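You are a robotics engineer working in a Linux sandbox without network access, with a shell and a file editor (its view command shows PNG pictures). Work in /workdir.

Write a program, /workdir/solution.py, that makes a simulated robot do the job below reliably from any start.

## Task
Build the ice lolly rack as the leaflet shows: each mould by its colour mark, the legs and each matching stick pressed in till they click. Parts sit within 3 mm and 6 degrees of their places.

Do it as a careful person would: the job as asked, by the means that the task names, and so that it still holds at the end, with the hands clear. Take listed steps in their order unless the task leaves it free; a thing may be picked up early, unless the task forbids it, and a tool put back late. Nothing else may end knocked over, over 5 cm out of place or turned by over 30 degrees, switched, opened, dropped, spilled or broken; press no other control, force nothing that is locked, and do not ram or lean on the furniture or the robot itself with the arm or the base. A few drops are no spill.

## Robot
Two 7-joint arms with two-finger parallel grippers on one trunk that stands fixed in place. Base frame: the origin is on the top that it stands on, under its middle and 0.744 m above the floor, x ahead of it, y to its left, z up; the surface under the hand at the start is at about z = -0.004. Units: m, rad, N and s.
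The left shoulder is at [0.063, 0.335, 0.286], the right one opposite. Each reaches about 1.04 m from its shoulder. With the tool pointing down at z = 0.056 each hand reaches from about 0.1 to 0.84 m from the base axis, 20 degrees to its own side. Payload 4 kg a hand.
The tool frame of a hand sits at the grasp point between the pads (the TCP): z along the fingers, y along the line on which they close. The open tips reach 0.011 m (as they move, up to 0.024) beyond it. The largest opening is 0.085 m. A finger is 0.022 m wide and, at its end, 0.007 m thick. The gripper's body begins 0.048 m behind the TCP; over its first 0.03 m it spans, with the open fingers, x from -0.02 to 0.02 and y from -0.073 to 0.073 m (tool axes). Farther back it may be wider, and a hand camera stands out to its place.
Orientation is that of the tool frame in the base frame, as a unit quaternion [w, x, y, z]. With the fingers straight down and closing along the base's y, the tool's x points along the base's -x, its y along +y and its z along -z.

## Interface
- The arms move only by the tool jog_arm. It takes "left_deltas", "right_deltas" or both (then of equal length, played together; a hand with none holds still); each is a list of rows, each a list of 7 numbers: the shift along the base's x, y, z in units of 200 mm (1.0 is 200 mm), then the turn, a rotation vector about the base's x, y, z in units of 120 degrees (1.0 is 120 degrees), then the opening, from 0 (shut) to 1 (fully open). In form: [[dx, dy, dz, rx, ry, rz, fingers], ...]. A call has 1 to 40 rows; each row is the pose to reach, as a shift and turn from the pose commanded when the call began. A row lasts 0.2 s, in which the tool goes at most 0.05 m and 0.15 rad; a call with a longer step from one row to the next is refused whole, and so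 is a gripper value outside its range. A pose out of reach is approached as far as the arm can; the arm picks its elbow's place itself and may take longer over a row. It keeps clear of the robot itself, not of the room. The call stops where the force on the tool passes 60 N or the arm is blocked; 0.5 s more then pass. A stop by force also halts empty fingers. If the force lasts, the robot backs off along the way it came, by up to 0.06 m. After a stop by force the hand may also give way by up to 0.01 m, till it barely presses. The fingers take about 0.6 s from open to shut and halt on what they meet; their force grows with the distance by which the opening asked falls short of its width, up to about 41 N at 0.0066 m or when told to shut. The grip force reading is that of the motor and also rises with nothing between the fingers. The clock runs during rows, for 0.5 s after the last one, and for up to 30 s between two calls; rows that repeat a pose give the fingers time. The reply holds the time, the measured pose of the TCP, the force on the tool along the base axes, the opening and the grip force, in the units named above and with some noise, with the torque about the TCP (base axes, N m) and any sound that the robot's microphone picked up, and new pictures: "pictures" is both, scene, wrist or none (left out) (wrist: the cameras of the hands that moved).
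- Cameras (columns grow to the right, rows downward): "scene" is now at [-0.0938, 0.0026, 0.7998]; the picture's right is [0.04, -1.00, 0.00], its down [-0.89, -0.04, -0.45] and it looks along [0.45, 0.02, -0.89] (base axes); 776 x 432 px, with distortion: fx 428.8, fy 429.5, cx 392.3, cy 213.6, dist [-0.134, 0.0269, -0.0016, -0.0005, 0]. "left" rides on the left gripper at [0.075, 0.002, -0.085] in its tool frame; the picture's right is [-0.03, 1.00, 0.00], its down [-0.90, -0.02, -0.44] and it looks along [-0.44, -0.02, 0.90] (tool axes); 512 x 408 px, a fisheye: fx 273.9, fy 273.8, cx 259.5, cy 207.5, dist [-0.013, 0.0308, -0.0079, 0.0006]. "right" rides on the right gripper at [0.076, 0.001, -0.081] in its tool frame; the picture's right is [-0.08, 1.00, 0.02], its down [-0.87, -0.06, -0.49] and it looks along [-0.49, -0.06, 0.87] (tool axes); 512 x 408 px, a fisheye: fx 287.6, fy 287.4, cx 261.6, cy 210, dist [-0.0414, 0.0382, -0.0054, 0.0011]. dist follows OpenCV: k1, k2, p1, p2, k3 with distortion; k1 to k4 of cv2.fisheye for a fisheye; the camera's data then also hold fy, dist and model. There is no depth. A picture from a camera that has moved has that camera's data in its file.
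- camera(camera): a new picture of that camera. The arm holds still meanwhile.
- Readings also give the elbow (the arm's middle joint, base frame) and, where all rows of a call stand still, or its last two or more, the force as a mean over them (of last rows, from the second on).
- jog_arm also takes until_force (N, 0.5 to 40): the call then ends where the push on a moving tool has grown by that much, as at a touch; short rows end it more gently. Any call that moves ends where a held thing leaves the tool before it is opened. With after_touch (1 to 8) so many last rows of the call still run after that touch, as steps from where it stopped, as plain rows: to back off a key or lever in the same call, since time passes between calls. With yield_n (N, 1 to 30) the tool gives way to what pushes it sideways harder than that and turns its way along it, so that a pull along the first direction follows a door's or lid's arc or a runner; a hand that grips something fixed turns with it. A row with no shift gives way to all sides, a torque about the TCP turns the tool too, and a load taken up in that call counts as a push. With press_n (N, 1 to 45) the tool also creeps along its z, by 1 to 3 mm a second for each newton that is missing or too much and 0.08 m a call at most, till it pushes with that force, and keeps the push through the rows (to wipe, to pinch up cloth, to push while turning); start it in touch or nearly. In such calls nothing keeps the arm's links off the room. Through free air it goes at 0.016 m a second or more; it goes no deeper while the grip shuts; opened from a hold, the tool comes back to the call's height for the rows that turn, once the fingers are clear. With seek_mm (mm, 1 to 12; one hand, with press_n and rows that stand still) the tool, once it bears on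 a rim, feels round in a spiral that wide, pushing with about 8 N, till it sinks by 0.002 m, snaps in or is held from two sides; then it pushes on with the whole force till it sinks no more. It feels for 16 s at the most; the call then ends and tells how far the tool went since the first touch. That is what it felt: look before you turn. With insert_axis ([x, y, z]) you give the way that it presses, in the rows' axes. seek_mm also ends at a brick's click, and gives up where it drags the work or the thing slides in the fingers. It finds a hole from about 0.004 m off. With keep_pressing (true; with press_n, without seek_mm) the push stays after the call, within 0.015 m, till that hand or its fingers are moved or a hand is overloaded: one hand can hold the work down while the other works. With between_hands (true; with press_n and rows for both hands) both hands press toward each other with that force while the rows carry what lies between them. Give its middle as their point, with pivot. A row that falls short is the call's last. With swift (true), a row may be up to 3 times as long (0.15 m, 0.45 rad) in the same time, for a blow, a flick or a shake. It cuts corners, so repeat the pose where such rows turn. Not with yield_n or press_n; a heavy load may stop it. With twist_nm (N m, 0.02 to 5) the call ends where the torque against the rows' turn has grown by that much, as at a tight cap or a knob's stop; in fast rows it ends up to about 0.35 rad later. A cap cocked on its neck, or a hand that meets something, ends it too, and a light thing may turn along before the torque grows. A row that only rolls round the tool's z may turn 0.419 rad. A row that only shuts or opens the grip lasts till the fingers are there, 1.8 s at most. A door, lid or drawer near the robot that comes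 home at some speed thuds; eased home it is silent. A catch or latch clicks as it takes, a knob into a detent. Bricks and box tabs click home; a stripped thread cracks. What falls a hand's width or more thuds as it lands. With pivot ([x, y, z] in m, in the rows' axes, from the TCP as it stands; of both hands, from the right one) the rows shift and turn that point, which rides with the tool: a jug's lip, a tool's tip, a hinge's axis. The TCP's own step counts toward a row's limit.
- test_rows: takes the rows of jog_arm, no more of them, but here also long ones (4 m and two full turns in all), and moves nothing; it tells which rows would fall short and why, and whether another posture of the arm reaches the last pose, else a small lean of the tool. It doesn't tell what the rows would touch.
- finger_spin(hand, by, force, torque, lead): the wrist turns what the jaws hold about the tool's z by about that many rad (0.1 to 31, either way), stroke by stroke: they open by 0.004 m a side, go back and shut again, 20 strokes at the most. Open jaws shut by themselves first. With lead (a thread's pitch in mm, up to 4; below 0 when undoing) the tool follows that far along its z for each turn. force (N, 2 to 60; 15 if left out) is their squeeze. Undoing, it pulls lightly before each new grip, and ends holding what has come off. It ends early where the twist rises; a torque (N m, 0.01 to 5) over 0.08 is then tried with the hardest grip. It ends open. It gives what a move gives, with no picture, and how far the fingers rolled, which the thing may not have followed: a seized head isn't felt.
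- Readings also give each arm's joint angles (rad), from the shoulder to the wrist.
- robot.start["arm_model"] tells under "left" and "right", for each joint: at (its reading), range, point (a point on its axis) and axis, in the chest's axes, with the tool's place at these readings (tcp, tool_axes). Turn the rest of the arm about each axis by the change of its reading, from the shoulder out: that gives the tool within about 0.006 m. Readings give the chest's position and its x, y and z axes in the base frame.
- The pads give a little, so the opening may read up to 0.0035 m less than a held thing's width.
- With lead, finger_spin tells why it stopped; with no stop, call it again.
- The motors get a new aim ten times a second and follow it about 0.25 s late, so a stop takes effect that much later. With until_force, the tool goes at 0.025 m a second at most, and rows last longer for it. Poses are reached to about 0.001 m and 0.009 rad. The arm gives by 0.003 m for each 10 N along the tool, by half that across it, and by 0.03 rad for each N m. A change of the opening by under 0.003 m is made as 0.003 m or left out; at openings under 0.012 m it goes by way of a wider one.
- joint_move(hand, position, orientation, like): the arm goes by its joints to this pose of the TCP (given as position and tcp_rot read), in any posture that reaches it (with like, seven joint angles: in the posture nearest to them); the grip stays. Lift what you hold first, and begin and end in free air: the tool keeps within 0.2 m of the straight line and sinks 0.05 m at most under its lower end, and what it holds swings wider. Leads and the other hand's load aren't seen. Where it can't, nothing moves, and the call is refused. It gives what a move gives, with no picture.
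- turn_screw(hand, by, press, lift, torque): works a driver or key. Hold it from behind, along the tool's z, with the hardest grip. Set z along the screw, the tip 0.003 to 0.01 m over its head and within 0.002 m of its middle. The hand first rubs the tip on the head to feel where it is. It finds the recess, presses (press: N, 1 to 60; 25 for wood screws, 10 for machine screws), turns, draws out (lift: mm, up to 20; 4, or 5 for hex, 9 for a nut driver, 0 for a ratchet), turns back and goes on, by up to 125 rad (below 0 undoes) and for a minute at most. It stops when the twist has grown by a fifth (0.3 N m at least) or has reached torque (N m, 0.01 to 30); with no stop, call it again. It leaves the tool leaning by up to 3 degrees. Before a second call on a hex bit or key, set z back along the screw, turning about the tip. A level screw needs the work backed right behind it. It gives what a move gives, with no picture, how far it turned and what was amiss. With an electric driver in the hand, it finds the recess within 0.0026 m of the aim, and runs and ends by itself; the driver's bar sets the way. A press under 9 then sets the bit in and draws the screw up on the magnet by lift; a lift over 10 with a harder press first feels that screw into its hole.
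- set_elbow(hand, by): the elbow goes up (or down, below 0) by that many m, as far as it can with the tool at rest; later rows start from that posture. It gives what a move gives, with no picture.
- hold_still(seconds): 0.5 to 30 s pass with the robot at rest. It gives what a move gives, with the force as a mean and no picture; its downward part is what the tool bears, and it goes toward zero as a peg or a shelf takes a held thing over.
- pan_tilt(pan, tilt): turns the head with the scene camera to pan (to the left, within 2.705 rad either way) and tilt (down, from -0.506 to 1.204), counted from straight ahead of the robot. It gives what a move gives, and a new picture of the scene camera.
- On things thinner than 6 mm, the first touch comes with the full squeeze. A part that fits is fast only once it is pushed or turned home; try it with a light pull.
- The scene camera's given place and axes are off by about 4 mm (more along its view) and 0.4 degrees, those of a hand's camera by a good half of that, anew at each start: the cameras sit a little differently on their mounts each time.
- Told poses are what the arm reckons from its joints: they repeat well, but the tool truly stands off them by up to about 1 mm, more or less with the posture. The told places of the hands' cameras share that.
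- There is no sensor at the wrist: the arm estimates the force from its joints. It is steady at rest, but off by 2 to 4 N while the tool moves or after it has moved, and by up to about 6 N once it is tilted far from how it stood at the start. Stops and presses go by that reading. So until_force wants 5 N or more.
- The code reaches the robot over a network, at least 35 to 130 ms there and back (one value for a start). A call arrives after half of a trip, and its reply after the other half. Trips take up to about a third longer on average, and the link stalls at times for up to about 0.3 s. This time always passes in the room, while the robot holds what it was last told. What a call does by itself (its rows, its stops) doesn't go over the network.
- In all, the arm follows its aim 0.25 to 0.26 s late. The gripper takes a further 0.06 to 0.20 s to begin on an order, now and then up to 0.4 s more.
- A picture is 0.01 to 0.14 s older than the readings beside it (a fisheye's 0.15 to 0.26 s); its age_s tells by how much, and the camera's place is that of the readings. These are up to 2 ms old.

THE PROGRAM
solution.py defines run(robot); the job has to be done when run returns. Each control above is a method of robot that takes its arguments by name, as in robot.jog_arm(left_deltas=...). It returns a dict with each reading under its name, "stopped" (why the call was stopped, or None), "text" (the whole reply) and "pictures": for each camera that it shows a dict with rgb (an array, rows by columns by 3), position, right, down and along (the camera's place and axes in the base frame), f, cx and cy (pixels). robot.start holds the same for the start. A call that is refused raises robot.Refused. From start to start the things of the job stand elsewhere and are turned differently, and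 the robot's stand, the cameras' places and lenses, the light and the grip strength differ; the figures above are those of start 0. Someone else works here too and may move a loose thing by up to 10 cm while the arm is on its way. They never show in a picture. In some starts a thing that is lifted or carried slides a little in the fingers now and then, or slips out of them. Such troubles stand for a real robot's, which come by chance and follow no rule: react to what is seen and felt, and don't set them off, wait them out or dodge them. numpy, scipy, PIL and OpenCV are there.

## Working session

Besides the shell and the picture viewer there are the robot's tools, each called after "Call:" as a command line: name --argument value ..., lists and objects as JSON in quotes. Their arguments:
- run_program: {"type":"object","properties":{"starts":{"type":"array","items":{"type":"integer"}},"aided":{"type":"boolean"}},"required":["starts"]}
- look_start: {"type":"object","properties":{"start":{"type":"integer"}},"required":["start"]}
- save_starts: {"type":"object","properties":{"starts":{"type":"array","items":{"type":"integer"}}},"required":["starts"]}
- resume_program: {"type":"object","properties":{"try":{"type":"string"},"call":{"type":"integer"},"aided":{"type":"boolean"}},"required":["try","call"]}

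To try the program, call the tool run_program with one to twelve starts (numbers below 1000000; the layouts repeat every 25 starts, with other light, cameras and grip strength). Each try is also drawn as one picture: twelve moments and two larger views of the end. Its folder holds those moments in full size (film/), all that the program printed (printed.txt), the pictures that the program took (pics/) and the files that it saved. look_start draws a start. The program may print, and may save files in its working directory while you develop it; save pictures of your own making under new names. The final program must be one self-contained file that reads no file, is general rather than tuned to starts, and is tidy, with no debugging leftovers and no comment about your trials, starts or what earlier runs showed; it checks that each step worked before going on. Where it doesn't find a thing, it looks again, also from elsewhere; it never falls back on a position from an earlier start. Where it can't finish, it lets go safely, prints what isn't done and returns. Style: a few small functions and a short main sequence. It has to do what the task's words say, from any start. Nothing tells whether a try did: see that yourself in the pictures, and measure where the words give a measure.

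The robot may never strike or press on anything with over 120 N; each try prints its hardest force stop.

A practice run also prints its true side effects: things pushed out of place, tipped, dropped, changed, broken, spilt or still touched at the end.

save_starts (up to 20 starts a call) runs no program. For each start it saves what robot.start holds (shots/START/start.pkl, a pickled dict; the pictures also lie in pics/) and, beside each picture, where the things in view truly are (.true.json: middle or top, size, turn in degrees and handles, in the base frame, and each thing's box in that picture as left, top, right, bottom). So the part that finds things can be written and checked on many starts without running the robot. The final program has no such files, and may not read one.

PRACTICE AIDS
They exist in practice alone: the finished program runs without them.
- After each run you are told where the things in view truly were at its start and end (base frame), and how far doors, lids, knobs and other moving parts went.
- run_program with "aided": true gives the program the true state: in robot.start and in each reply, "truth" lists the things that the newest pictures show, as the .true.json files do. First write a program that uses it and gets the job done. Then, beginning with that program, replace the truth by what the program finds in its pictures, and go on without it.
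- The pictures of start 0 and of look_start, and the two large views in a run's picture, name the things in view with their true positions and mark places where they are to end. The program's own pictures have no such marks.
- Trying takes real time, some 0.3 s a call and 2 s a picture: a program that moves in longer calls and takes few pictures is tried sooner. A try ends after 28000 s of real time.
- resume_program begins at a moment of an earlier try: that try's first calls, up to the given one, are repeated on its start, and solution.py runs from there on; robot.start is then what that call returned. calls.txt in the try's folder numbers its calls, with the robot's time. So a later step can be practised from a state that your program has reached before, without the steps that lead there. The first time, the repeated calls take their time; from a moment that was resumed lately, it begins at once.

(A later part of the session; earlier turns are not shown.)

View /workdir/v/m.png

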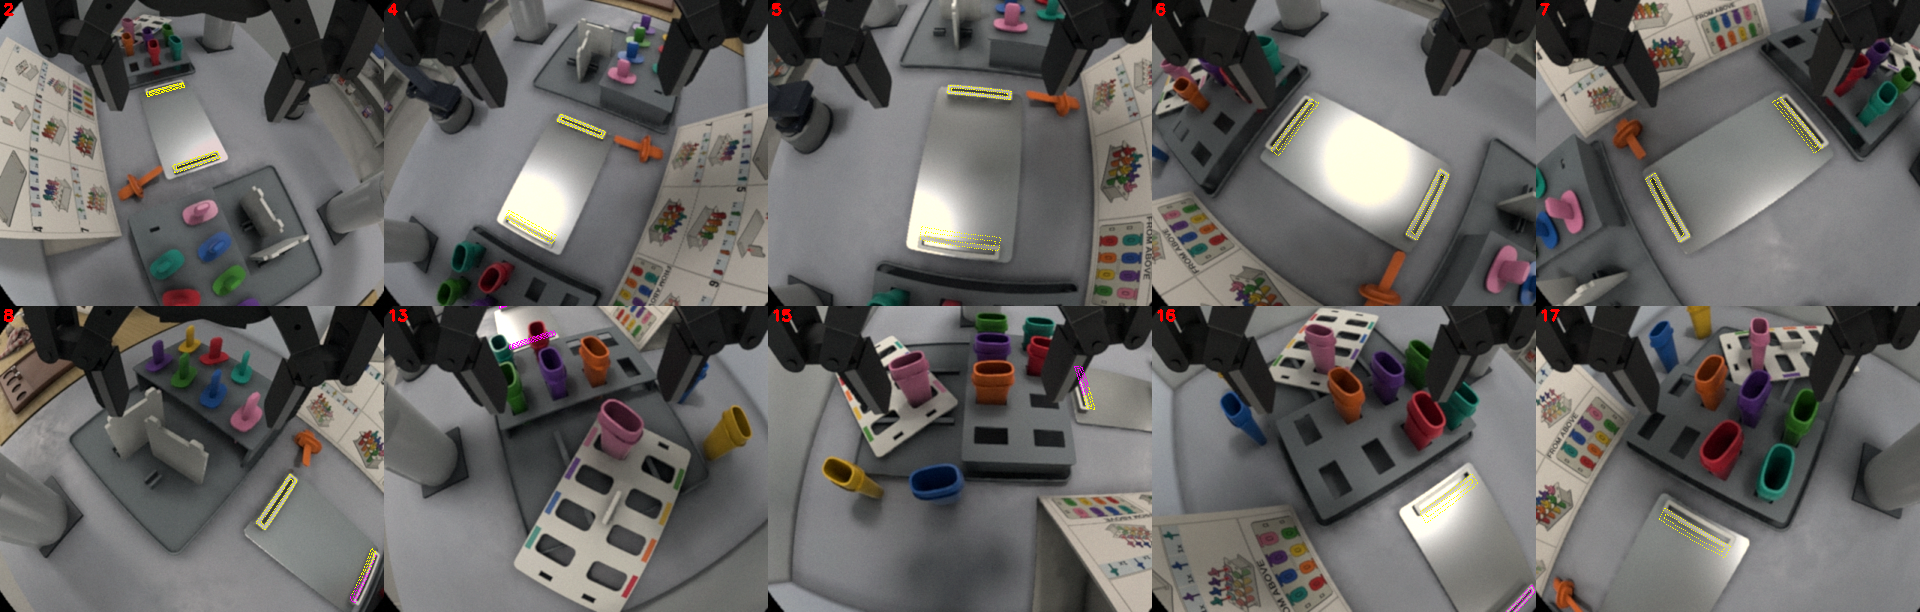

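```bash
cd /workdir && ls && wc -l p[0-9]_*.py && cat p1_core.py p2_search.py
```

```text
__pycache__
_all.py
a.txt
b.txt
body.py
both.sh
brief.py
build.sh
colstat.py
debug.py
dev.py
dry.py
ds.py
ed.py
fix_ba.pkl
geo.py
montage.py
mot.py
p1_core.py
p2_search.py
p3_things.py
p4_hand.py
p5_scene.py
p6_grips.py
p7_job.py
pics
res.json
res.py
res.sh
rp.py
runs
shapes0.py
shots
show.py
solution.py
start0
sv
sv.py
t1.py
t10.py
t11.py
t12.py
t13.py
t14.py
t15.py
t16.py
t17.py
t2.py
t3.py
t4.py
t5.py
t6.py
t7.py
t8.py
t9.py
truth.py
v
x1.py
xp.py
  206 p1_core.py
  205 p2_search.py
  131 p3_things.py
  153 p4_hand.py
  153 p5_scene.py
   94 p6_grips.py
  224 p7_job.py
 1166 total
"""Builds the ice lolly rack in the leaflet's order: legs, plate, moulds, sticks.

Things are found in the hand cameras' pictures by matching their shapes. A part that
stands is taken from above by the hand that suits it best. A part that lies is pinched
by the left hand, turned upright and passed to the right one.
"""
from contextlib import suppress
from copy import copy
from dataclasses import dataclass, field
from functools import cached_property, lru_cache
from itertools import product

import cv2
import numpy as np
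from numpy.linalg import inv, norm
from scipy.spatial import ConvexHull
from scipy.spatial.transform import Rotation

MM = 0.001
HUES = {"teal": 178, "blue": 223, "purple": 273, "pink": 342,
        "red": 2, "orange": 23, "yellow": 46, "green": 112}
HOLES = {colour: (52 * (k % 4) - 78, 36 if k < 4 else -36) for k, colour in enumerate(HUES)}
SOCKETS = (-114, 114)


class Failed(Exception):
    """A step did not work."""


# ---------------------------------------------------------------- poses

def pose(at=(0, 0, 0), turn=(0, 0, 0)):
    frame = np.eye(4)
    frame[:3, :3] = cv2.Rodrigues(np.array(turn, float))[0]
    frame[:3, 3] = at
    return frame


def level(at, yaw):
    return pose(at, (0, 0, yaw))


def downward(at, yaw):
    """A tool that points down, with its camera toward the yaw."""
    return level(at, yaw) @ pose(turn=(np.pi, 0, 0))


def raised(frame, by):
    return pose((0, 0, by)) @ frame


def moved_to(frame, at):
    return pose(at - frame[:3, 3]) @ frame


def apply(frame, points):
    return np.asarray(points, float) @ frame[:3, :3].T + frame[:3, 3]


def unit(vectors):
    return vectors / (norm(vectors, axis=-1, keepdims=True) + 1e-12)


def wrap(angle, period=2 * np.pi):
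    return (angle + period / 2) % period - period / 2


def bearing(vector):
    return np.arctan2(vector[1], vector[0])


def tilt_of(frame):
    return np.arccos(np.clip(frame[2, 2], -1, 1))


def change(start, end):
    """The shift and the turn that lead from one pose to the other."""
    return end[:3, 3] - start[:3, 3], Rotation.from_matrix(end[:3, :3] @ start[:3, :3].T).as_rotvec()


def between(start, end, share):
    shift, turn = change(start, end)
    return moved_to(pose(turn=turn * share) @ start, start[:3, 3] + shift * share)


def apart(one, other):
    return norm(one[:3, 3] - other[:3, 3])


def around(at, reach):
    return [(middle - reach, middle + reach) for middle in at[:2]]


# ---------------------------------------------------------------- shapes, given in mm

def ring(length, width, z, at=(0, 0), radius=0):
    """Corners of a level, rounded rectangle, counter-clockwise."""
    corners = []
    for quarter, (sx, sy) in enumerate(((1, 1), (-1, 1), (-1, -1), (1, -1))):
        for angle in (quarter + np.linspace(0, 1, 4 if radius else 1)) * np.pi / 2:
            corners.append((at[0] + sx * (length / 2 - radius) + radius * np.cos(angle),
                            at[1] + sy * (width / 2 - radius) + radius * np.sin(angle), z))
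    return np.array(corners)


def oval(length, width, *heights):
    """Corners of a level, squarish ellipse at each of the heights."""
    angles = np.linspace(0, 2 * np.pi, 20, endpoint=False)
    circle = np.column_stack([np.cos(angles), np.sin(angles)])
    corners = circle / norm(circle, 3, axis=1, keepdims=True) * (length / 2, width / 2)
    return np.array([(x, y, z) for z in heights for x, y in corners])


def box(length, width, bottom, top, at=(0, 0)):
    return np.vstack([ring(length, width, z, at) for z in (bottom, top)])


def edge_samples(start, end, face, other_face, outward):
    """Rows of: a point on the edge, its direction, the two faces' normals, the way out."""
    count = int(np.ceil(norm(end - start) / (3 * MM)))
    direction = unit(end - start)
    return [(start + (end - start) * (k + 0.5) / count, direction, face, other_face, outward) for k in range(count)]


class Solid:
    """A convex body."""

    def __init__(self, corners):
        self.hull = ConvexHull(corners)
        planes = np.unique(self.hull.equations.round(6), axis=0)
        self.normals, self.offsets = planes[:, :3], planes[:, 3:]

    def distance(self, points):
        return (self.normals @ points.T + self.offsets).max(0)

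    def hit(self, eye, rays, grown=0.0):
        """How far each ray goes till it enters the body; inf if it misses."""
        slope = self.normals @ rays.T + 1e-12
        reach = (grown - self.offsets - self.normals @ eye[:, None]) / slope
        enter = np.where(slope < 0, reach, 0).max(0)
        return np.where((0 < enter) & (enter < np.where(slope > 0, reach, np.inf).min(0)), enter, np.inf)

    def edges(self):
        hull, rows = self.hull, []
        for face, neighbours in enumerate(hull.neighbors):
            for corner, other in enumerate(neighbours):
                a, b = hull.equations[[face, other], :3]
                if face < other and a @ b < 0.999:
                    rows += edge_samples(*hull.points[np.delete(hull.simplices[face], corner)], a, b, unit(a + b))
        return rows


class Shape:
    """Convex bodies, and the rims of bright level faces (holes run clockwise)."""

    def __init__(self, scale, bodies=(), rims=()):
        self.solids = [Solid(corners * scale * MM) for corners in bodies]
        up = np.array([0, 0, 1.0])
        groups = [[row for rim in rims for a, b in zip(rim, np.roll(rim, -1, 0))
                   for row in edge_samples(a * scale * MM, b * scale * MM, up, -up, unit(np.cross(b - a, up)))]]
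        groups += [solid.edges() for solid in self.solids]
        self.samples = np.array(sum(groups, []))
        self.owner = np.repeat(np.arange(len(groups)) - 1, [len(group) for group in groups])
        self.radius = norm(self.samples[:, 0], axis=1).max()

    @cached_property
    def points(self):
        return np.vstack([self.samples[::3, 0]] + [solid.hull.points for solid in self.solids])

    def distance(self, points):
        return np.min([solid.distance(points) for solid in self.solids], axis=0)

    def gap(self, other, frame):
        """The distance to another shape at that pose in this one's frame; below 0 if they overlap."""
        return min(self.distance(apply(frame, other.points)).min(), other.distance(apply(inv(frame), self.points)).min())

    def outline(self, eye):
        """Points, directions and ways out of the outline seen from the eye."""
        sight = self.samples[:, 0] - eye
        grazing = (self.samples[:, 2] * sight).sum(1) * (self.samples[:, 3] * sight).sum(1) < 0
        samples, owner, sight = self.samples[grazing], self.owner[grazing], sight[grazing]
        limit = np.where(owner < 0, norm(sight, axis=1) - MM, 1e3)
        free = np.ones(len(samples), bool)
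        for k, solid in enumerate(self.solids):
            free &= (owner == k) | (solid.hit(eye, unit(sight)) > limit)
        return samples[free, 0], samples[free, 1], samples[free, 4]


def tip_reach(opening):
    """How far the finger tips reach beyond the TCP at an opening."""
    return np.sqrt(0.05715 ** 2 - (opening / 2 - 0.005) ** 2) - 0.0325


@lru_cache(maxsize=None)
def gripper_in_mm(opening):
    half, tip = opening / 2, tip_reach(opening * MM) / MM
    finger = [(22, half, half + 7, tip - 37, tip), (18, half + 7, half + 14, tip - 40, tip - 5),
              (40, half + 1, half + 32, tip - 60, tip - 38), (40, 10, 62 + half / 6, -95, tip - 55)]
    fingers = [box(length, outer - inner, back, front, (0, side * (inner + outer) / 2))
               for length, inner, outer, back, front in finger for side in (1, -1)]
    palm, camera = box(72, 88, -140, -63), box(34, 32, -118, -80, (86, 0))
    return Shape(1, fingers + [palm, camera, box(125, 92, -185, -140, (17, 0)), oval(100, 100, -350, -185)])


def gripper(opening):
    return gripper_in_mm(round(opening / MM))
# ---------------------------------------------------------------- pictures

def sample(image, pixels):
    return cv2.remap(image, pixels.astype(np.float32), None, cv2.INTER_LINEAR)


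def make_channel(rgb, name):
    """A picture of how much each pixel looks like what the name says."""
    if name == "white":
        return rgb.min(2)
    if name == "dark":
        return -rgb.max(2)
    if name == "relief":
        light = np.log(rgb.min(2) + 0.15)
        return np.clip(4 * (cv2.GaussianBlur(light, (0, 0), 0.8) - cv2.GaussianBlur(light, (0, 0), 4)), -0.5, 0.5)
    hue, saturation, value = cv2.split(cv2.cvtColor(cv2.GaussianBlur(rgb, (0, 0), 0.7), cv2.COLOR_RGB2HSV))
    purity = saturation * value / (value + 0.1)
    if name == "plain":
        return -np.maximum(np.tanh(np.hypot(*np.gradient(np.log(value + 0.15))) / 0.05), purity > 0.3)
    off = np.abs(wrap(hue - HUES[name], 360))
    rival = np.min([np.abs(wrap(hue - HUES[other], 360)) for other in HUES if other != name], axis=0)
    return purity * np.clip((rival - off) / 8 + 0.75, 0, 1) * np.clip((35 - off) / 10, 0, 1)


class View:
    """A fisheye picture, its camera's pose and how far each ray is free of known things."""

    COARSE = 4

    def __init__(self, picture, tool, opening):
        self.tool, self.opening, self.channels = tool, opening, {}
        axes = Rotation.from_matrix(np.column_stack([picture[way] for way in ("right", "down", "along")]))
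        self.frame = self.told = pose(picture["position"], axes.as_rotvec())
        self.focal = np.array([picture["f"], picture["fy"]])
        self.centre = np.array([picture["cx"], picture["cy"]])
        self.lens = np.append(np.asarray(picture["dist"])[3::-1], 1)
        rgb = picture["rgb"].astype(np.float32)
        lit = rgb[::4, ::4].reshape(-1, 3)
        lit = lit[lit.mean(1) >= np.median(lit.mean(1))] + 1e-3
        self.rgb = (rgb / np.median(lit / lit.mean(1, keepdims=True), axis=0) / np.median(lit)).astype(np.float32)
        rows, columns = np.mgrid[:rgb.shape[0]:self.COARSE, :rgb.shape[1]:self.COARSE]
        self.rays = self.directions(np.dstack([columns, rows]) + (self.COARSE - 1) / 2)
        self.hide_behind([])

    def channel(self, name):
        if name not in self.channels:
            self.channels[name] = make_channel(self.rgb, name).astype(np.float32)
        return self.channels[name]

    def directions(self, pixels):
        flat = (pixels - self.centre) / self.focal
        angle = radius = norm(flat, axis=-1, keepdims=True)
        for _ in range(6):
            angle = radius / np.polyval(self.lens, angle ** 2)
        return np.concatenate([unit(flat) * np.sin(angle), np.cos(angle)], -1)

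    def project(self, points):
        local = (points - self.frame[:3, 3]) @ self.frame[:3, :3]
        radius = np.hypot(local[..., :1], local[..., 1:2]) + 1e-12
        angle = np.arctan2(radius, local[..., 2:])
        return self.centre + self.focal * local[..., :2] * (angle * np.polyval(self.lens, angle ** 2) / radius)

    def hide_behind(self, bodies):
        self.free = np.where(self.rays[..., 2] > 0.55, 10, 0).astype(np.float32)
        self.free[[0, -1]] = self.free[:, [0, -1]] = 0
        for shape, frame in bodies:
            local = inv(frame) @ self.frame
            eye, rays = local[:3, 3], self.rays @ local[:3, :3].T
            near = eye @ eye - (rays @ eye) ** 2 < (shape.radius + 5 * MM) ** 2
            for solid in shape.solids:
                self.free[near] = np.minimum(self.free[near], solid.hit(eye, rays[near], 3 * MM))

    def sees(self, points, pixels):
        column, row = np.moveaxis(np.clip(pixels / self.COARSE, 0, np.array(self.free.shape[::-1]) - 1), -1, 0)
        return norm(points - self.frame[:3, 3], axis=-1) < self.free[row.astype(int), column.astype(int)]


# ---------------------------------------------------------------- matching shapes

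@dataclass
class Match:
    """A pose, the share of its outline that lies on edges, and how many points of it are in sight."""

    frame: np.ndarray
    share: float = 0
    seen: int = 0

    @property
    def support(self):
        return self.share * self.seen / (self.seen + 10)


def match_edges(shape, frame, view, channel, reach):
    """For each outline point in sight: its place, its pull on the picture, the gap to the nearest edge."""
    points, along, out = shape.outline(apply(inv(frame), view.frame[:3, 3]))
    points = apply(frame, points)
    pixels = view.project(points)
    seen = view.sees(points, pixels)
    if not seen.any():
        return np.zeros((0, 3)), np.zeros((0, 3)), np.zeros(0)
    points, pixels = points[seen], pixels[seen]
    slopes = (view.project(points[:, None] + 1e-5 * np.eye(3)) - pixels[:, None]) / 1e-5
    along, out = (np.einsum("ni,nij->nj", way[seen] @ frame[:3, :3].T, slopes) for way in (along, out))
    normal = unit(along[:, ::-1] * (1, -1))
    normal *= np.where((normal * out).sum(1) < 0, -1, 1)[:, None]
    steps = np.arange(-reach - 3, reach + 3.1, 0.5)
    profile = sample(view.channel(channel), pixels[:, None] + steps[:, None] * normal[:, None])
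    fall = cv2.GaussianBlur(profile[:, :-2] - profile[:, 2:], (5, 1), 1.0)
    inside, outside = profile[:, :-12], profile[:, 12:]
    valid = inside - outside > (np.maximum(0.12, outside / 2) if channel in HUES else 0.06)
    score = fall[:, 5:-5] * valid * np.exp(-(steps[6:-6] / reach) ** 2)
    best, each = score.argmax(1) + 5, np.arange(len(points))
    before, peak, after = (fall[each, best + k] for k in (-1, 0, 1))
    gap = steps[best + 1] + np.clip(0.25 * (after - before) / np.maximum(2 * peak - before - after, 1e-6), -1, 1)
    return points, np.einsum("nij,nj->ni", slopes, normal), np.where(score.max(1) > 0.01, gap, 1e3)


def fit(shape, frame, views, channel, slack, reaches=(8, 6, 4, 3, 2, 2), axes=np.eye(3)):
    """Moves a shape onto its edges in the views.

    slack: how far it may shift along the axes, turn about them, and grow.
    """
    slack, moved = np.append(slack, 0.3), np.zeros(8)
    for reach in reaches:
        edges = [match_edges(shape, frame, view, channel, reach) for view in views]
        points, pull, gap = map(np.concatenate, zip(*edges))
        if len(gap) < 10:
            return Match(frame)
        arm = points - frame[:3, 3]
        slopes = np.column_stack([pull @ axes, np.cross(arm, pull) @ axes, (arm * pull).sum(1), np.ones(len(gap))])
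        slopes, step = slopes * slack, np.zeros(8)
        for width in (1.5 * reach, reach, 0.75 * reach):
            weighted = slopes.T * np.clip(1 - ((gap - slopes @ step) / width) ** 2, 0, 1) ** 2 / reach
            step = np.linalg.solve(weighted @ slopes + np.eye(8), weighted @ gap - moved)
        moved[:7] += step[:7]
        shift, turn, (growth, _) = np.split(step * slack, (3, 6))
        frame = moved_to(pose(turn=axes @ turn) @ frame @ np.diag([1 + growth] * 3 + [1]), frame[:3, 3] + axes @ shift)
    on_edge = np.abs(gap - slopes @ step) < np.maximum(1.2, 0.8 * MM * norm(pull, axis=1))
    return Match(frame, on_edge.mean(), max(len(edge[0]) for edge in edges))


class Evidence:
    """What the views show of a channel on a grid over an area, layer by layer."""

    def __init__(self, views, channel, area, step, border):
        self.views, self.channel, self.step, self.layers = views, channel, step, {}
        self.border = int(border / step) + 2
        self.xs, self.ys = (np.arange(low - self.border * step, high + (self.border + 1) * step, step)
                            for low, high in area)

    def layer(self, number):
        if number not in self.layers:
            points = np.stack(np.broadcast_arrays(self.xs[:, None], self.ys, self.step * number), -1)
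            total, count = 0, 0.5
            for view in self.views:
                pixels = view.project(points)
                weight = view.sees(points, pixels) * (0.35 / norm(points - view.frame[:3, 3], axis=-1)) ** 2
                total, count = total + weight * sample(view.channel(self.channel), pixels), count + weight
            self.layers[number] = (total / count).astype(np.float32)
        return self.layers[number]

    def mean_at(self, points):
        """The mean over the points, for each shift of them to a place in the area."""
        rows, columns = len(self.xs) - 2 * self.border, len(self.ys) - 2 * self.border
        total = np.zeros((rows, columns), np.float32)
        for row, column, layer in np.rint(points / self.step + (self.border, self.border, 0)).astype(int):
            total += self.layer(layer)[row:row + rows, column:column + columns]
        return total / len(points)

    def peaks(self, inside, outside, rest, yaws, count=4):
        """The shifts and turns of a resting shape at which its inside stands out most, with their scores."""
        best = turns = -1.0
        for yaw in yaws:
            frame = level((0, 0, 0), yaw) @ rest
            score = self.mean_at(apply(frame, inside)) - self.mean_at(apply(frame, outside))
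            best, turns = np.maximum(score, best), np.where(score > best, yaw, turns)
        for _ in range(count):
            row, column = np.unravel_index(best.argmax(), best.shape)
            at = self.xs[row + self.border], self.ys[column + self.border], 0
            yield best[row, column], level(at, turns[row, column]) @ rest
            cv2.circle(best, (int(column), int(row)), int(0.02 / self.step), -1, -1)


def marks_seen(marks, frame, views):
    """How clearly the views show the colour marks of a thing at that pose."""
    total = 0
    for view, (colour, at) in product(views, marks.items()):
        point = apply(frame, [[at]])
        pixel = view.project(point)
        total += (view.sees(point, pixel) * sample(view.channel(colour), pixel)).item()
    return total


def recognise(thing, views, area, table):
    """The best match of a thing in the area."""
    radius = norm(np.vstack(thing.probes), axis=1).max()
    evidence = Evidence(views, thing.cue, area, thing.step, radius)
    yaws = np.arange(-thing.period / 2, thing.period / 2, 2 * thing.step / radius)
    guesses = [guess for rest in thing.rests for guess in evidence.peaks(*thing.probes, raised(rest, table), yaws)]
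    slack = (0.01, 0.01, 0.003, thing.tilt, thing.tilt, 0.2, 0)
    matches = [(score, fit(thing.look, frame, views, thing.channel, slack))
               for score, frame in sorted(guesses, key=lambda guess: -guess[0])[:thing.guesses]]
    match = max(matches, key=lambda pair: pair[0] * pair[1].support ** 2)[1]
    match.frame = max(match.frame, match.frame @ level((0, 0, 0), np.pi), key=lambda f: marks_seen(thing.marks, f, views))
    return match
```

```bash
cd /workdir && cat p3_things.py p4_hand.py
```

```text
# ---------------------------------------------------------------- the things of the set

@dataclass(eq=False)
class Thing:
    """Something on the table: its outline, its bulk, the ways it may rest, and where it is."""

    name: str
    look: Shape
    bulk: Shape
    rests: list
    channel: str = "white"      # in which its outline shows
    cue: str = "relief"         # in which it is searched for
    step: float = 2 * MM        # of the search
    period: float = np.pi       # of its turns about the vertical
    tilt: float = 0.0           # how far it may lean from a rest
    guesses: int = 12           # how many of the search's finds are matched closely
    enough: float = 0.3         # the support from which it counts as found
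    probes: list = None         # points where the cue is high, and low
    mouth: Shape = None         # a dark opening, by which it is told from close above
    anchor: "Thing" = None      # what it is built onto
    marks: dict = field(default_factory=dict)
    frame: np.ndarray = None

    def __post_init__(self):
        if self.probes is None:
            samples = self.look.samples[np.linspace(0, len(self.look.samples) - 1, 80).astype(int)]
            self.probes = [samples[:, 0] + by * samples[:, 4] for by in (-2 * MM, 1.5 * self.step)]

    @property
    def corners(self):
        return apply(self.frame, self.bulk.points)

    @property
    def stands(self):
        return tilt_of(self.frame) < 0.6


@dataclass(eq=False)
class Part(Thing):
    """A thing that is to be built in."""

    seat: np.ndarray = None     # its place in the anchor's frame
    entry: float = 0.0          # how far over its seat it is clear of the rack
    tips: float = 0.0           # the finger tips' height on it when it is held from above
    width: float = 0.0          # between the pads then
    pinches: tuple = ()         # places along it where it can be pinched when it lies
    passing: tuple = (0, 0)     # the range of those that leaves room for the other hand
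    turns: tuple = (0, np.pi)   # the ways round in which it fits
    clicks: bool = False
    tried: list = field(default_factory=list)

    @property
    def place(self):
        return self.anchor.frame @ self.seat


def make_leaflet():
    slope = pose(turn=(0, -np.pi / 3, 0))
    board = ring(297, 420, 0, (148.5, 0))
    wedge = np.vstack([board, apply(inv(slope), ring(150, 420, 0, (75, 0)))])
    return Thing("leaflet", Shape(1, rims=[board]), Shape(1, [wedge]), [slope], step=4 * MM, period=1.0)


def make_base(scale):
    sockets = [(x, 0) for x in SOCKETS]
    rims = [ring(18, 104, 0, at) for at in sockets] + [ring(6.6, 92, 0, at)[::-1] for at in sockets]
    bodies = [box(18, 104, -14, 0, at) for at in sockets] + [box(256, 132, -20, -14)]
    return Thing("base", Shape(scale, rims=rims), Shape(scale, bodies), [pose((0, 0, 20 * scale * MM))], enough=0.4)


def make_site(scale, base):
    """The space that the finished rack takes."""
    shape = Shape(scale, [box(256, 148, -20, 85), box(190, 128, 85, 141)])
    return Thing("site", shape, shape, [], frame=base.frame)


def make_stand(scale):
    """The bridge that holds the sticks: plain, but for its rim and its eight slots."""
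    mm = scale * MM
    slots = list(product((-90, -30, 30, 90), (-39, 39), [0]))
    plain = list(product((-114, -60, 0, 60, 114), range(-64, 65, 16), [0]))
    rim = list(product(range(-110, 111, 20), (-72, 72), [0])) + list(product((-122, 122), range(-60, 61, 20), [0]))
    bridge = [box(244, 144, -5, 0)] + [box(5, 144, -62, 0, (x, 0)) for x in (-119.5, 119.5)]
    return Thing("stick stand", Shape(scale, rims=[ring(6, 16, 0, at)[::-1] for at in slots]), Shape(scale, bridge),
                 [pose((0, 0, 69 * mm))], cue="plain", guesses=1, enough=0.15,
                 probes=[np.array(plain) * mm, np.array(5 * slots + rim) * mm])


def make_leg(scale, base, socket):
    mm = scale * MM
    tops = [ring(length, 6, z, (x, 0)) for length, z, x in
            ((7, 0, -41.5), (12, 12, -30), (44, 0, 0), (12, 12, 30), (7, 0, 41.5))]
    bodies = [box(90, 6, -87, 0)] + [box(16, 6, 0, 12, (x, 0)) for x in (-30, 30)]
    return Part("leg", Shape(scale, rims=tops), Shape(scale, bodies), [pose((0, 0, z * mm)) for z in (88, 92)],
                enough=0.45, anchor=base, seat=level((socket * mm, 0, 73 * mm), np.pi / 2), entry=14 * mm,
                tips=-22 * MM, width=6 * mm, clicks=True)


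def make_plate(scale, base):
    """It goes on with the teal row at the back, as on the leaflet."""
    mm = scale * MM
    holes = [ring(27, 49, 0, at, 9) for at in HOLES.values()]
    marks = {colour: ring(32, 8, 0, (x, np.sign(y) * 68)) for colour, (x, y) in HOLES.items()}
    slots = [ring(7, 17, 0, at) for at in product(SOCKETS, (-30, 30))]
    return Part("plate", Shape(scale, rims=[rim[::-1] for rim in [*holes, *marks.values(), *slots]]),
                Shape(scale, [box(252, 148, -4, 0), box(40, 6, 0, 22)]), [pose((0, 0, z * mm)) for z in (8, 16, 24)],
                step=3 * MM, tilt=0.1, enough=0.45, anchor=base, turns=(0,),
                marks={colour: corners.mean(0) * mm for colour, corners in marks.items()},
                seat=level((0, 0, 77 * mm), 0 if base.frame[0, 1] > 0 else np.pi),
                entry=12 * mm, tips=3.5 * MM, width=6 * mm)


def make_mould(scale, plate, colour):
    mm = scale * MM
    taper = np.vstack([oval(48, 26, -21), oval(37, 18, -100)])
    shape = Shape(scale, [oval(48, 26, -18, 0), oval(54, 32, -21, -18), taper])
    rests = [pose((0, 0, 103 * mm)), pose((0, 0, 20 * mm), (1.48, 0, 0)), pose((0, 0, 31 * mm), (0, 1.47, 0))]
    return Part(colour + " mould", shape, shape, rests, colour, colour, 5 * MM, 2 * np.pi, 0.003, enough=0.22,
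                mouth=Shape(scale, rims=[oval(43.7, 21.3, 0)]),
                anchor=plate, seat=level(np.append(HOLES[colour], 21) * mm, np.pi / 2), entry=79 * mm,
                tips=-14 * mm, width=26 * mm, pinches=np.array([-70, -55, -85, -40, -5]) * mm, passing=(-0.1, -0.045))


def make_stick(scale, mould):
    mm, colour = scale * MM, mould.channel
    shape = Shape(scale, [oval(22, 10.4, 3, 43), oval(56, 32, 0, 3), oval(43, 22, -5, 0), box(14, 3, -64, -5)])
    rests = [pose((0, 0, z * mm), (tilt, 0, 0)) for z, tilt in ((75, 0), (18, 1.34), (18, 1.85))]
    return Part(colour + " stick", shape, shape, rests, colour, colour, 5 * MM, 2 * np.pi, 0.03, enough=0.22,
                anchor=mould, seat=pose(), entry=65 * mm,
                tips=11 * mm, width=10.4 * mm, clicks=True, passing=(-62 * mm, -25 * mm),
                pinches=np.array([-38, -30, -46, -54, -60, 20, 30, 38, -20, -66, 45, -70, 0]) * mm)
# ---------------------------------------------------------------- the arms

OPEN = 0.085
HIGH = 0.30             # the TCP's height when it passes over everything
WRIST = 0.31            # behind the TCP
REACH = (0.25, 0.72)    # of the wrist from the shoulder


class Hand:
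    """One arm: its readings, its moves, its camera and what it holds."""

    def __init__(self, robot, name):
        self.robot, self.name, self.reply = robot, name, robot.start
        self.side = 1 if name == "left" else -1
        self.shoulder = np.add(robot.start["chest position"], robot.start["arm_model"][name]["point"][1])
        self.aim, self.jaws = self.tool, OPEN
        self.camera_error = np.zeros(3)
        self.part = self.hold = self.purpose = None

    @property
    def tool(self):
        quaternion = np.roll(self.reply[self.name + "_tcp_rot"], -1)
        return pose(self.reply[self.name + "_position"], Rotation.from_quat(quaternion).as_rotvec())

    @property
    def opening(self):
        return self.reply[self.name + "_opening"]

    @property
    def clicked(self):
        return any(sound in str(self.reply.get("heard")) for sound in ("snap", "click"))

    def wrist(self, tool):
        return apply(tool, (0, 0, -WRIST)) - self.shoulder

    def posture(self, tool):
        """The tool's lean from the vertical, and its twist from the camera facing away from the shoulder."""
        axis = np.array([tool[1, 2], -tool[0, 2], 0])
        lean = unit(axis) * np.arctan2(norm(axis), -tool[2, 2])
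        return lean, wrap(bearing((pose(turn=-lean) @ tool)[:, 0]) - bearing(tool[:3, 3] - self.shoulder))

    def strain(self, tool, rise=0.0):
        """How awkward a pose is for the arm; inf if it, or the way up from it, is out of reach."""
        twist = abs(self.posture(tool)[1])
        if norm(self.wrist(tool)) < REACH[0] or norm(self.wrist(raised(tool, rise))) > REACH[1] or twist > 2.8:
            return np.inf
        return 0.1 * twist + max(0, twist - 2.2) * (1 if self.name == "left" else 4)

    def play(self, frames, **options):
        """Plays one row for each pose; tells whether the last one was reached."""
        changes = [change(self.aim, frame) for frame in frames]
        rows = [np.hstack([shift / 0.2, turn / np.radians(120), self.jaws / OPEN]).tolist() for shift, turn in changes]
        self.reply = self.robot.jog_arm(**{self.name + "_deltas": rows}, **options)
        shift, turn = change(self.tool, frames[-1])
        reached = not self.reply["stopped"] and norm(shift) < 2.5 * MM and norm(turn) < 0.03
        self.aim = between(frames[-1], self.tool, 0.3 if reached else 1)
        if self.part:
            self.part.frame = self.tool @ self.hold
            if self.opening < 1.5 * MM:
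                part, self.part = self.part, None
                raise Failed(f"the {part.name} slipped out of the fingers")
        return reached

    def lift_elbow(self):
        """Brings the elbow back up if it has swung out to a side."""
        elbow, wrist = self.reply[self.name + "_elbow"] - self.shoulder, self.wrist(self.tool)
        if abs(norm(elbow[:2]) * np.sin(bearing(elbow) - bearing(wrist))) > 0.06:
            self.reply = self.robot.set_elbow(hand=self.name, by=0.1)

    def follow(self, goals, stride=0.045, **options):
        """Goes straight from goal to goal; tells whether it got to the end."""
        frames = []
        for start, goal in zip([self.aim] + goals, goals):
            shift, turn = change(start, goal)
            count = int(max(norm(shift) / stride, norm(turn) / 0.14)) + 1
            frames += [between(start, goal, (k + 1) / count) for k in range(count)]
        for stretch in np.array_split(frames, len(frames) // 20 + 1):
            if not options:
                self.lift_elbow()
            if not self.play([*stretch, stretch[-1]], **options):
                return False
        return True

    def go(self, *goals):
        """Moves through free air."""
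        if self.follow(list(goals)):
            return
        if self.reply["stopped"] or apart(self.tool, goals[-1]) > 0.02 or not self.follow([goals[-1]]):
            raise Failed(f"the {self.name} arm did not get where it should")

    def feel(self, goal, force=8):
        """Moves slowly till the goal or a touch; gives the distance that is left."""
        self.follow([goal], 5 * MM, until_force=force)
        return apart(self.tool, goal)

    def overhead(self, tool, height):
        """The pose at that height, or as high as the arm reaches there."""
        wrist = self.wrist(tool)
        headroom = np.sqrt(max(0, REACH[1] ** 2 - wrist[:2] @ wrist[:2])) - wrist[2]
        return raised(tool, min(height - tool[2, 3], headroom))

    def rise(self):
        if self.aim[2, 3] < HIGH - 0.01:
            self.go(self.overhead(self.aim, HIGH))

    def travel(self, goal, height=HIGH):
        """Up, across and down; it bends round the arm's own column and unwinds the wrist."""
        start, end = self.aim[:3, 3] - self.shoulder, goal[:3, 3] - self.shoulder
        (lean, twist), (end_lean, end_twist) = self.posture(self.aim), self.posture(goal)
        joint = -self.side * self.reply[self.name + "_joint angles"][6]
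        yaw, end_yaw = bearing(start) + joint + wrap(twist - joint), bearing(end) + end_twist
        length = norm((end - start)[:2])
        count = int(max(length / 0.036, (norm(end_lean - lean) + abs(end_yaw - yaw)) / 0.135)) + 1
        path = []
        for share in np.linspace(0, 1, count + 1):
            at = (start + (end - start) * share)[:2]
            berth = min(0.3, norm(start[:2]) + share * length / 2, norm(end[:2]) + (1 - share) * length / 2)
            at = np.append(self.shoulder[:2] + unit(at) * max(norm(at), berth), 0)
            frame = pose(at, lean + (end_lean - lean) * share) @ downward((0, 0, 0), yaw + (end_yaw - yaw) * share)
            path.append(self.overhead(frame, np.interp(share, (0, 1), np.maximum(height, (self.aim[2, 3], goal[2, 3])))))
        self.go(*path, goal)

    def set_jaws(self, opening):
        self.jaws = min(opening, OPEN)
        self.play([self.aim] * 3)

    def press(self, force, **options):
        self.play([self.aim] * 10, press_n=force, insert_axis=[0, 0, -1], **options)

    def release(self):
        self.part = None
        self.set_jaws(self.opening + 7 * MM)
        self.go(self.overhead(self.aim, self.aim[2, 3] + 0.06))

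    def look(self):
        self.play([self.aim], pictures="wrist")
        return self.corrected(View(self.reply["pictures"][self.name], self.tool, self.opening))

    def corrected(self, view):
        view.frame = pose(-view.tool[:3, :3] @ self.camera_error) @ view.told
        return view

    def calibrate(self, views):
        """Finds how the camera sits on its bracket from where it sees the open fingers' pads."""
        pads = Shape(1, rims=[ring(25, 37, z, (0, -9.7), 4) for z in (-42.6, 42.6)])
        for view in views:
            view.frame = inv(view.tool) @ view.told
            view.hide_behind([])
        match = fit(pads, pose(turn=(np.pi / 2, 0, 0)), views, "dark", (0.004, 0.004, 0.004, 0, 0, 0, 0),
                    (14, 10, 8, 6, 4, 3, 2, 2))
        self.camera_error = match.frame[:3, 3]
        for view in views:
            self.corrected(view)
```

```bash
cd /workdir && cat p5_scene.py p6_grips.py
```

```text
# ---------------------------------------------------------------- finding things

SIZES = (0.92, 0.96, 1.0, 1.04, 1.08)
HOVER = 0.215           # the TCP's height over the table for a close look


class Scene:
    """The two hands, and the things that they have found."""

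    def __init__(self, robot):
        self.hands = self.left, self.right = Hand(robot, "left"), Hand(robot, "right")
        self.things, self.parts, self.rack = [], [], []
        self.table, self.middle = -0.004, np.array([0.33, 0, 0])
        self.chance = np.random.default_rng(0)

    def others(self, *these):
        return [thing for thing in self.things if thing.frame is not None and thing not in these]

    def gaps(self, shape, frame, but=()):
        """The distances from a shape to the things near it."""
        points = apply(frame, shape.points)
        low, high = points.min(0) - 0.03, points.max(0) + 0.03
        return [shape.gap(thing.bulk, inv(frame) @ thing.frame) for thing in self.others(*but)
                if (thing.corners.max(0) > low).all() and (thing.corners.min(0) < high).all()]

    def nearest_hand(self, at):
        return min(self.hands, key=lambda hand: bool(hand.part) + norm(at[:2] - hand.shoulder[:2]))

    def approach(self, hand, tool):
        """Sends the other hand out of the way, and this one to the pose."""
        other = self.right if hand is self.left else self.left
        aside = max(other.side * frame[1, 3] for frame in (tool, hand.aim, pose(self.middle))) + 0.4
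        aside = min(aside, other.side * self.middle[1] + (0.8 if other is self.left else 0.42))
        if other.side * other.aim[1, 3] < aside - 0.05 or other.aim[2, 3] < HIGH - 0.01:
            other.travel(downward((0.33, other.side * max(aside, 0.2), HIGH + 0.03), 0))
        shift, turn = change(hand.aim, tool)
        if norm(shift[:2]) < 0.02 and norm(turn) < 0.4:
            hand.go(tool)
        else:
            hand.travel(tool)

    def look_at(self, hand, at, twist, back):
        """A view of a spot from that side and that far back, as near as the arm and the room allow."""
        yaw = bearing(at - hand.shoulder) + twist
        spot = np.clip(apply(level(at, yaw), (back, 0, 0)) - self.middle, (-1, -0.42, 0), (0.18, 1, 0)) + self.middle
        out = (spot - hand.shoulder)[:2]
        spot[:2] = hand.shoulder[:2] + unit(out) * np.clip(norm(out), 0.24, 0.62)
        tool = raised(downward(spot, bearing(out) + np.clip(wrap(yaw - bearing(out)), -2.3, 2.3)), HOVER)
        while tool[2, 3] < HIGH and min(self.gaps(gripper(OPEN), tool), default=1) < 0.02:
            tool = raised(tool, 0.02)
        if not hand.part:
            hand.rise()
            hand.jaws = OPEN
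        self.approach(hand, tool)
        return hand.look()

    def circle(self, hand, at, count=3, back=0.06):
        twists = np.linspace(-2, 2, count) + self.chance.uniform(-0.3, 0.3)
        return [self.look_at(hand, at, twist, back) for twist in twists]

    def sweep(self):
        """Views of the table on both sides of the base."""
        return [view for hand in self.hands for view in self.circle(hand, self.middle + (0.02, hand.side * 0.32, 0), 5, 0.14)]

    def screened(self, views, *these):
        """The views, with all but these things blanked out."""
        for view in views:
            view.hide_behind([(gripper(view.opening), view.tool)] + [(t.bulk, t.frame) for t in self.others(*these)])
        return views

    def find(self, thing, views, area):
        match = recognise(thing, self.screened(views, thing), area, self.table)
        thing.frame = match.frame if match.support >= thing.enough else None
        return thing.frame is not None

    def check(self, thing, view, slack, axes=np.eye(3)):
        """Corrects a thing's pose from a close view; tells whether it is seen there."""
        shape, channel, enough = thing.look, thing.channel, thing.enough
        if thing.mouth and thing.stands:
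            shape, channel, enough = thing.mouth, "dark", 0.45
        match = fit(shape, thing.frame, self.screened([view], thing), channel, (*slack, 0), (10, 8, 6, 4, 3, 2, 2), axes)
        if match.support >= enough:
            self.shift(thing, match.frame @ inv(thing.frame))
        return match.support >= enough

    def shift(self, thing, by):
        """Moves a thing's pose, with all that is built onto it."""
        thing.frame = by @ thing.frame
        for part in self.rack:
            if part.anchor is thing:
                self.shift(part, by)

    def beside_base(self, right, left):
        return (0.05, self.middle[0] + 0.35), (self.middle[1] - right, self.middle[1] + left)

    def search(self, thing):
        """Looks for a thing from all round its last place, then all over the table."""
        if thing.frame is not None:
            at = thing.frame[:3, 3]
            if self.find(thing, self.circle(self.nearest_hand(at), at), around(at, 0.16)):
                return
        if not self.find(thing, self.sweep(), self.beside_base(0.62, 0.8)):
            raise Failed(f"the {thing.name} is not to be seen")

    def measure_base(self, views, area):
        """Finds the base, and from it the table's height; gives the size of the set."""
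        self.things = []
        matches = {size: recognise(make_base(size), self.screened(views), area, self.table) for size in SIZES}
        size = max(SIZES, key=lambda size: matches[size].support)
        match = fit(make_base(size).look, matches[size].frame, views, "white", (0.01, 0.01, 0.01, 0, 0, 0.1, 0.03),
                    (4, 3, 2, 2))
        size *= norm(match.frame[:3, 0])
        self.base = make_base(size)
        if match.support < self.base.enough:
            raise Failed("the base is not to be seen")
        self.base.frame = level(match.frame[:3, 3], bearing(match.frame[:, 0]))
        self.table = self.base.corners[:, 2].min()
        self.middle = np.append(self.base.frame[:2, 3], self.table)
        self.things, self.rack = [self.base], [self.base]
        return size

    def overview(self):
        """Views of the whole table from high up, by which the cameras are also set right."""
        views = []
        for hand, spots in ((self.left, (0.45, 0.15)), (self.right, (-0.3, -0.05))):
            hand.jaws = OPEN
            for y, twist in zip(spots, self.chance.uniform(-0.3, 0.3) + np.array([0, hand.side])):
                self.approach(hand, downward((0.38, y, HIGH + 0.02), twist))
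                views.append(hand.look())
            hand.calibrate(views[-2:])
        return views

    def survey(self):
        """Finds the base, the leaflet, the stick stand and as many of the parts as are in sight."""
        views = self.overview()
        self.measure_base(views, ((0.15, 0.55), (-0.45, 0.45)))
        leaflet = make_leaflet()
        if not self.find(leaflet, views, around(self.middle + (0.2, 0, 0), 0.15)):
            raise Failed("the leaflet is not to be seen")
        self.things.append(leaflet)
        views += self.circle(self.nearest_hand(self.middle), self.middle) + self.sweep()
        size = self.measure_base(views, around(self.middle, 0.03))
        self.stand, self.site, self.plate = make_stand(size), make_site(size, self.base), make_plate(size, self.base)
        self.legs = [make_leg(size, self.base, socket) for socket in SOCKETS]
        self.moulds = [make_mould(size, self.plate, colour) for colour in HUES]
        self.sticks = [make_stick(size, mould) for mould in self.moulds]
        self.parts = self.legs + [self.plate] + self.moulds + self.sticks
        self.things += [leaflet, self.stand] + self.parts
        for things, right, left in (([self.stand], -0.15, 0.55), ([self.plate], 0.55, 0), (self.legs, -0.1, 0.55),
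                                    (self.moulds, 0.62, 0.15), (self.sticks, 0.05, 0.8)):
            for thing in things:
                self.find(thing, views, self.beside_base(right, left))
        self.at_start = [copy(thing) for thing in self.others()]
# ---------------------------------------------------------------- choosing a grip

PLAY = 10 * MM          # by which the fingers open wider than what they take
ROOM = (0.32, 0.52)     # behind the base and to its right, before a wall may come


@dataclass
class Grip:
    """A way to take a part: the tool's pose, the width between the pads, and how bad a way it is."""

    hand: Hand
    tool: np.ndarray
    width: float
    cost: float
    purpose: str            # what can be done with the part then: "seat", "pass" or "carry"


def by_tips(tips, width):
    return tips @ pose((0, 0, -tip_reach(width)))


def seating_pose(hand, part, hold):
    """The tool's pose when the part sits in its place, the easier way round."""
    return min((part.place @ level((0, 0, 0), turn) @ inv(hold) for turn in part.turns),
               key=lambda tool: hand.strain(tool, part.entry + 0.03))


def top_grips(part, hands):
    """Ways to take a standing part so that it can be put straight in."""
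    for hand, flip, pitch, roll in product(hands, (0, np.pi), np.arange(-3, 4) * 0.17, (0, -0.12, 0.12)):
        tips = pose((0, 0, part.tips + 11 * MM * abs(pitch)), (roll, pitch, 0)) @ downward((0, 0, 0), flip)
        hold = inv(by_tips(tips, part.width))
        tool = part.frame @ inv(hold)
        strain = hand.strain(tool, 0.09) + hand.strain(seating_pose(hand, part, squared(hold)), part.entry + 0.03)
        crossing = max(0, hand.side * (part.place[1, 3] - tool[1, 3]))
        yield Grip(hand, tool, part.width, strain + abs(pitch) + 5 * abs(roll) + 3 * crossing, "seat")


def pinches(part, hands):
    """Ways to pinch a lying part from above."""
    corners = part.corners
    for (rank, along), skew, pitch in product(enumerate(part.pinches), (0, -0.5, 0.5), np.arange(-3, 4) * 0.22):
        at = apply(part.frame, (0, 0, along))
        at[2] = max(at[2] - 10 * MM, corners[:, 2].min() + (1.5 + 11 * abs(pitch)) * MM)
        tips = level(at, bearing(part.frame[:, 2]) + skew) @ pose(turn=(0, pitch, 0))
        x, y, z = apply(inv(tips), corners).T
        held = y[(np.abs(x) < 11 * MM) & (z > 0)]
        if len(held) < 4:
            continue
        for hand, flip in product(hands, (0, np.pi)):
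            tool = by_tips(tips @ downward((0, (held.min() + held.max()) / 2, 0), flip), np.ptp(held))
            dip = -tool[:3, 2] @ part.frame[:3, 2]
            passes = (hand.name == "left" and not (skew or flip) and -0.36 < dip < 0.26
                      and part.passing[0] <= along <= part.passing[1])
            cost = hand.strain(tool, 0.15) + 0.08 * rank + abs(pitch) + 2 * abs(skew) + (3 * max(dip, 0) if passes else 2)
            yield Grip(hand, tool, np.ptp(held), cost, "pass" if passes else "carry")


def squared(hold):
    """The hold after the pads have turned the part square to them and centred it."""
    axis = max(hold[:3, :2].T, key=lambda axis: abs(axis[1]))
    hold = pose(turn=np.cross(axis, (0, np.sign(axis[1]), 0))) @ hold
    return moved_to(hold, hold[:3, 3] * (1, 0, 1))


def crowding(scene, part, grip):
    """How near the gripper comes to things, and to where the walls may be, on its way down."""
    shape = gripper(grip.width + PLAY)
    gaps = np.array([min(scene.gaps(shape, raised(grip.tool, by)), default=1) for by in (0, 0.025, 0.05, 0.08)])
    if gaps.min() < -1.5 * MM:
        return np.inf
    x, y, _ = apply(grip.tool, shape.points).T
    overhang = max(0, x.max() - scene.middle[0] - ROOM[0], scene.middle[1] - ROOM[1] - y.min())
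    return max(0, 1 - gaps.min() / (5 * MM)) ** 2 * 2 + 20 * overhang


def best_grip(scene, part):
    """The grip of a free hand that costs least, if any; one like a grip that has failed costs more."""
    best, least, hands = None, np.inf, [hand for hand in scene.hands if not hand.part]
    for grip in sorted((top_grips if part.stands else pinches)(part, hands), key=lambda grip: grip.cost):
        if grip.cost >= least:
            break
        failures = sum(norm(tool - grip.tool) < 0.1 and apart(tool, grip.tool) < 5 * MM for tool in part.tried)
        cost = grip.cost + failures + crowding(scene, part, grip)
        if cost < least:
            best, least = grip, cost
    return best


def chosen_grip(scene, part):
    grip = best_grip(scene, part)
    if grip is None:
        raise Failed(f"there is no room to take the {part.name}")
    return grip
```

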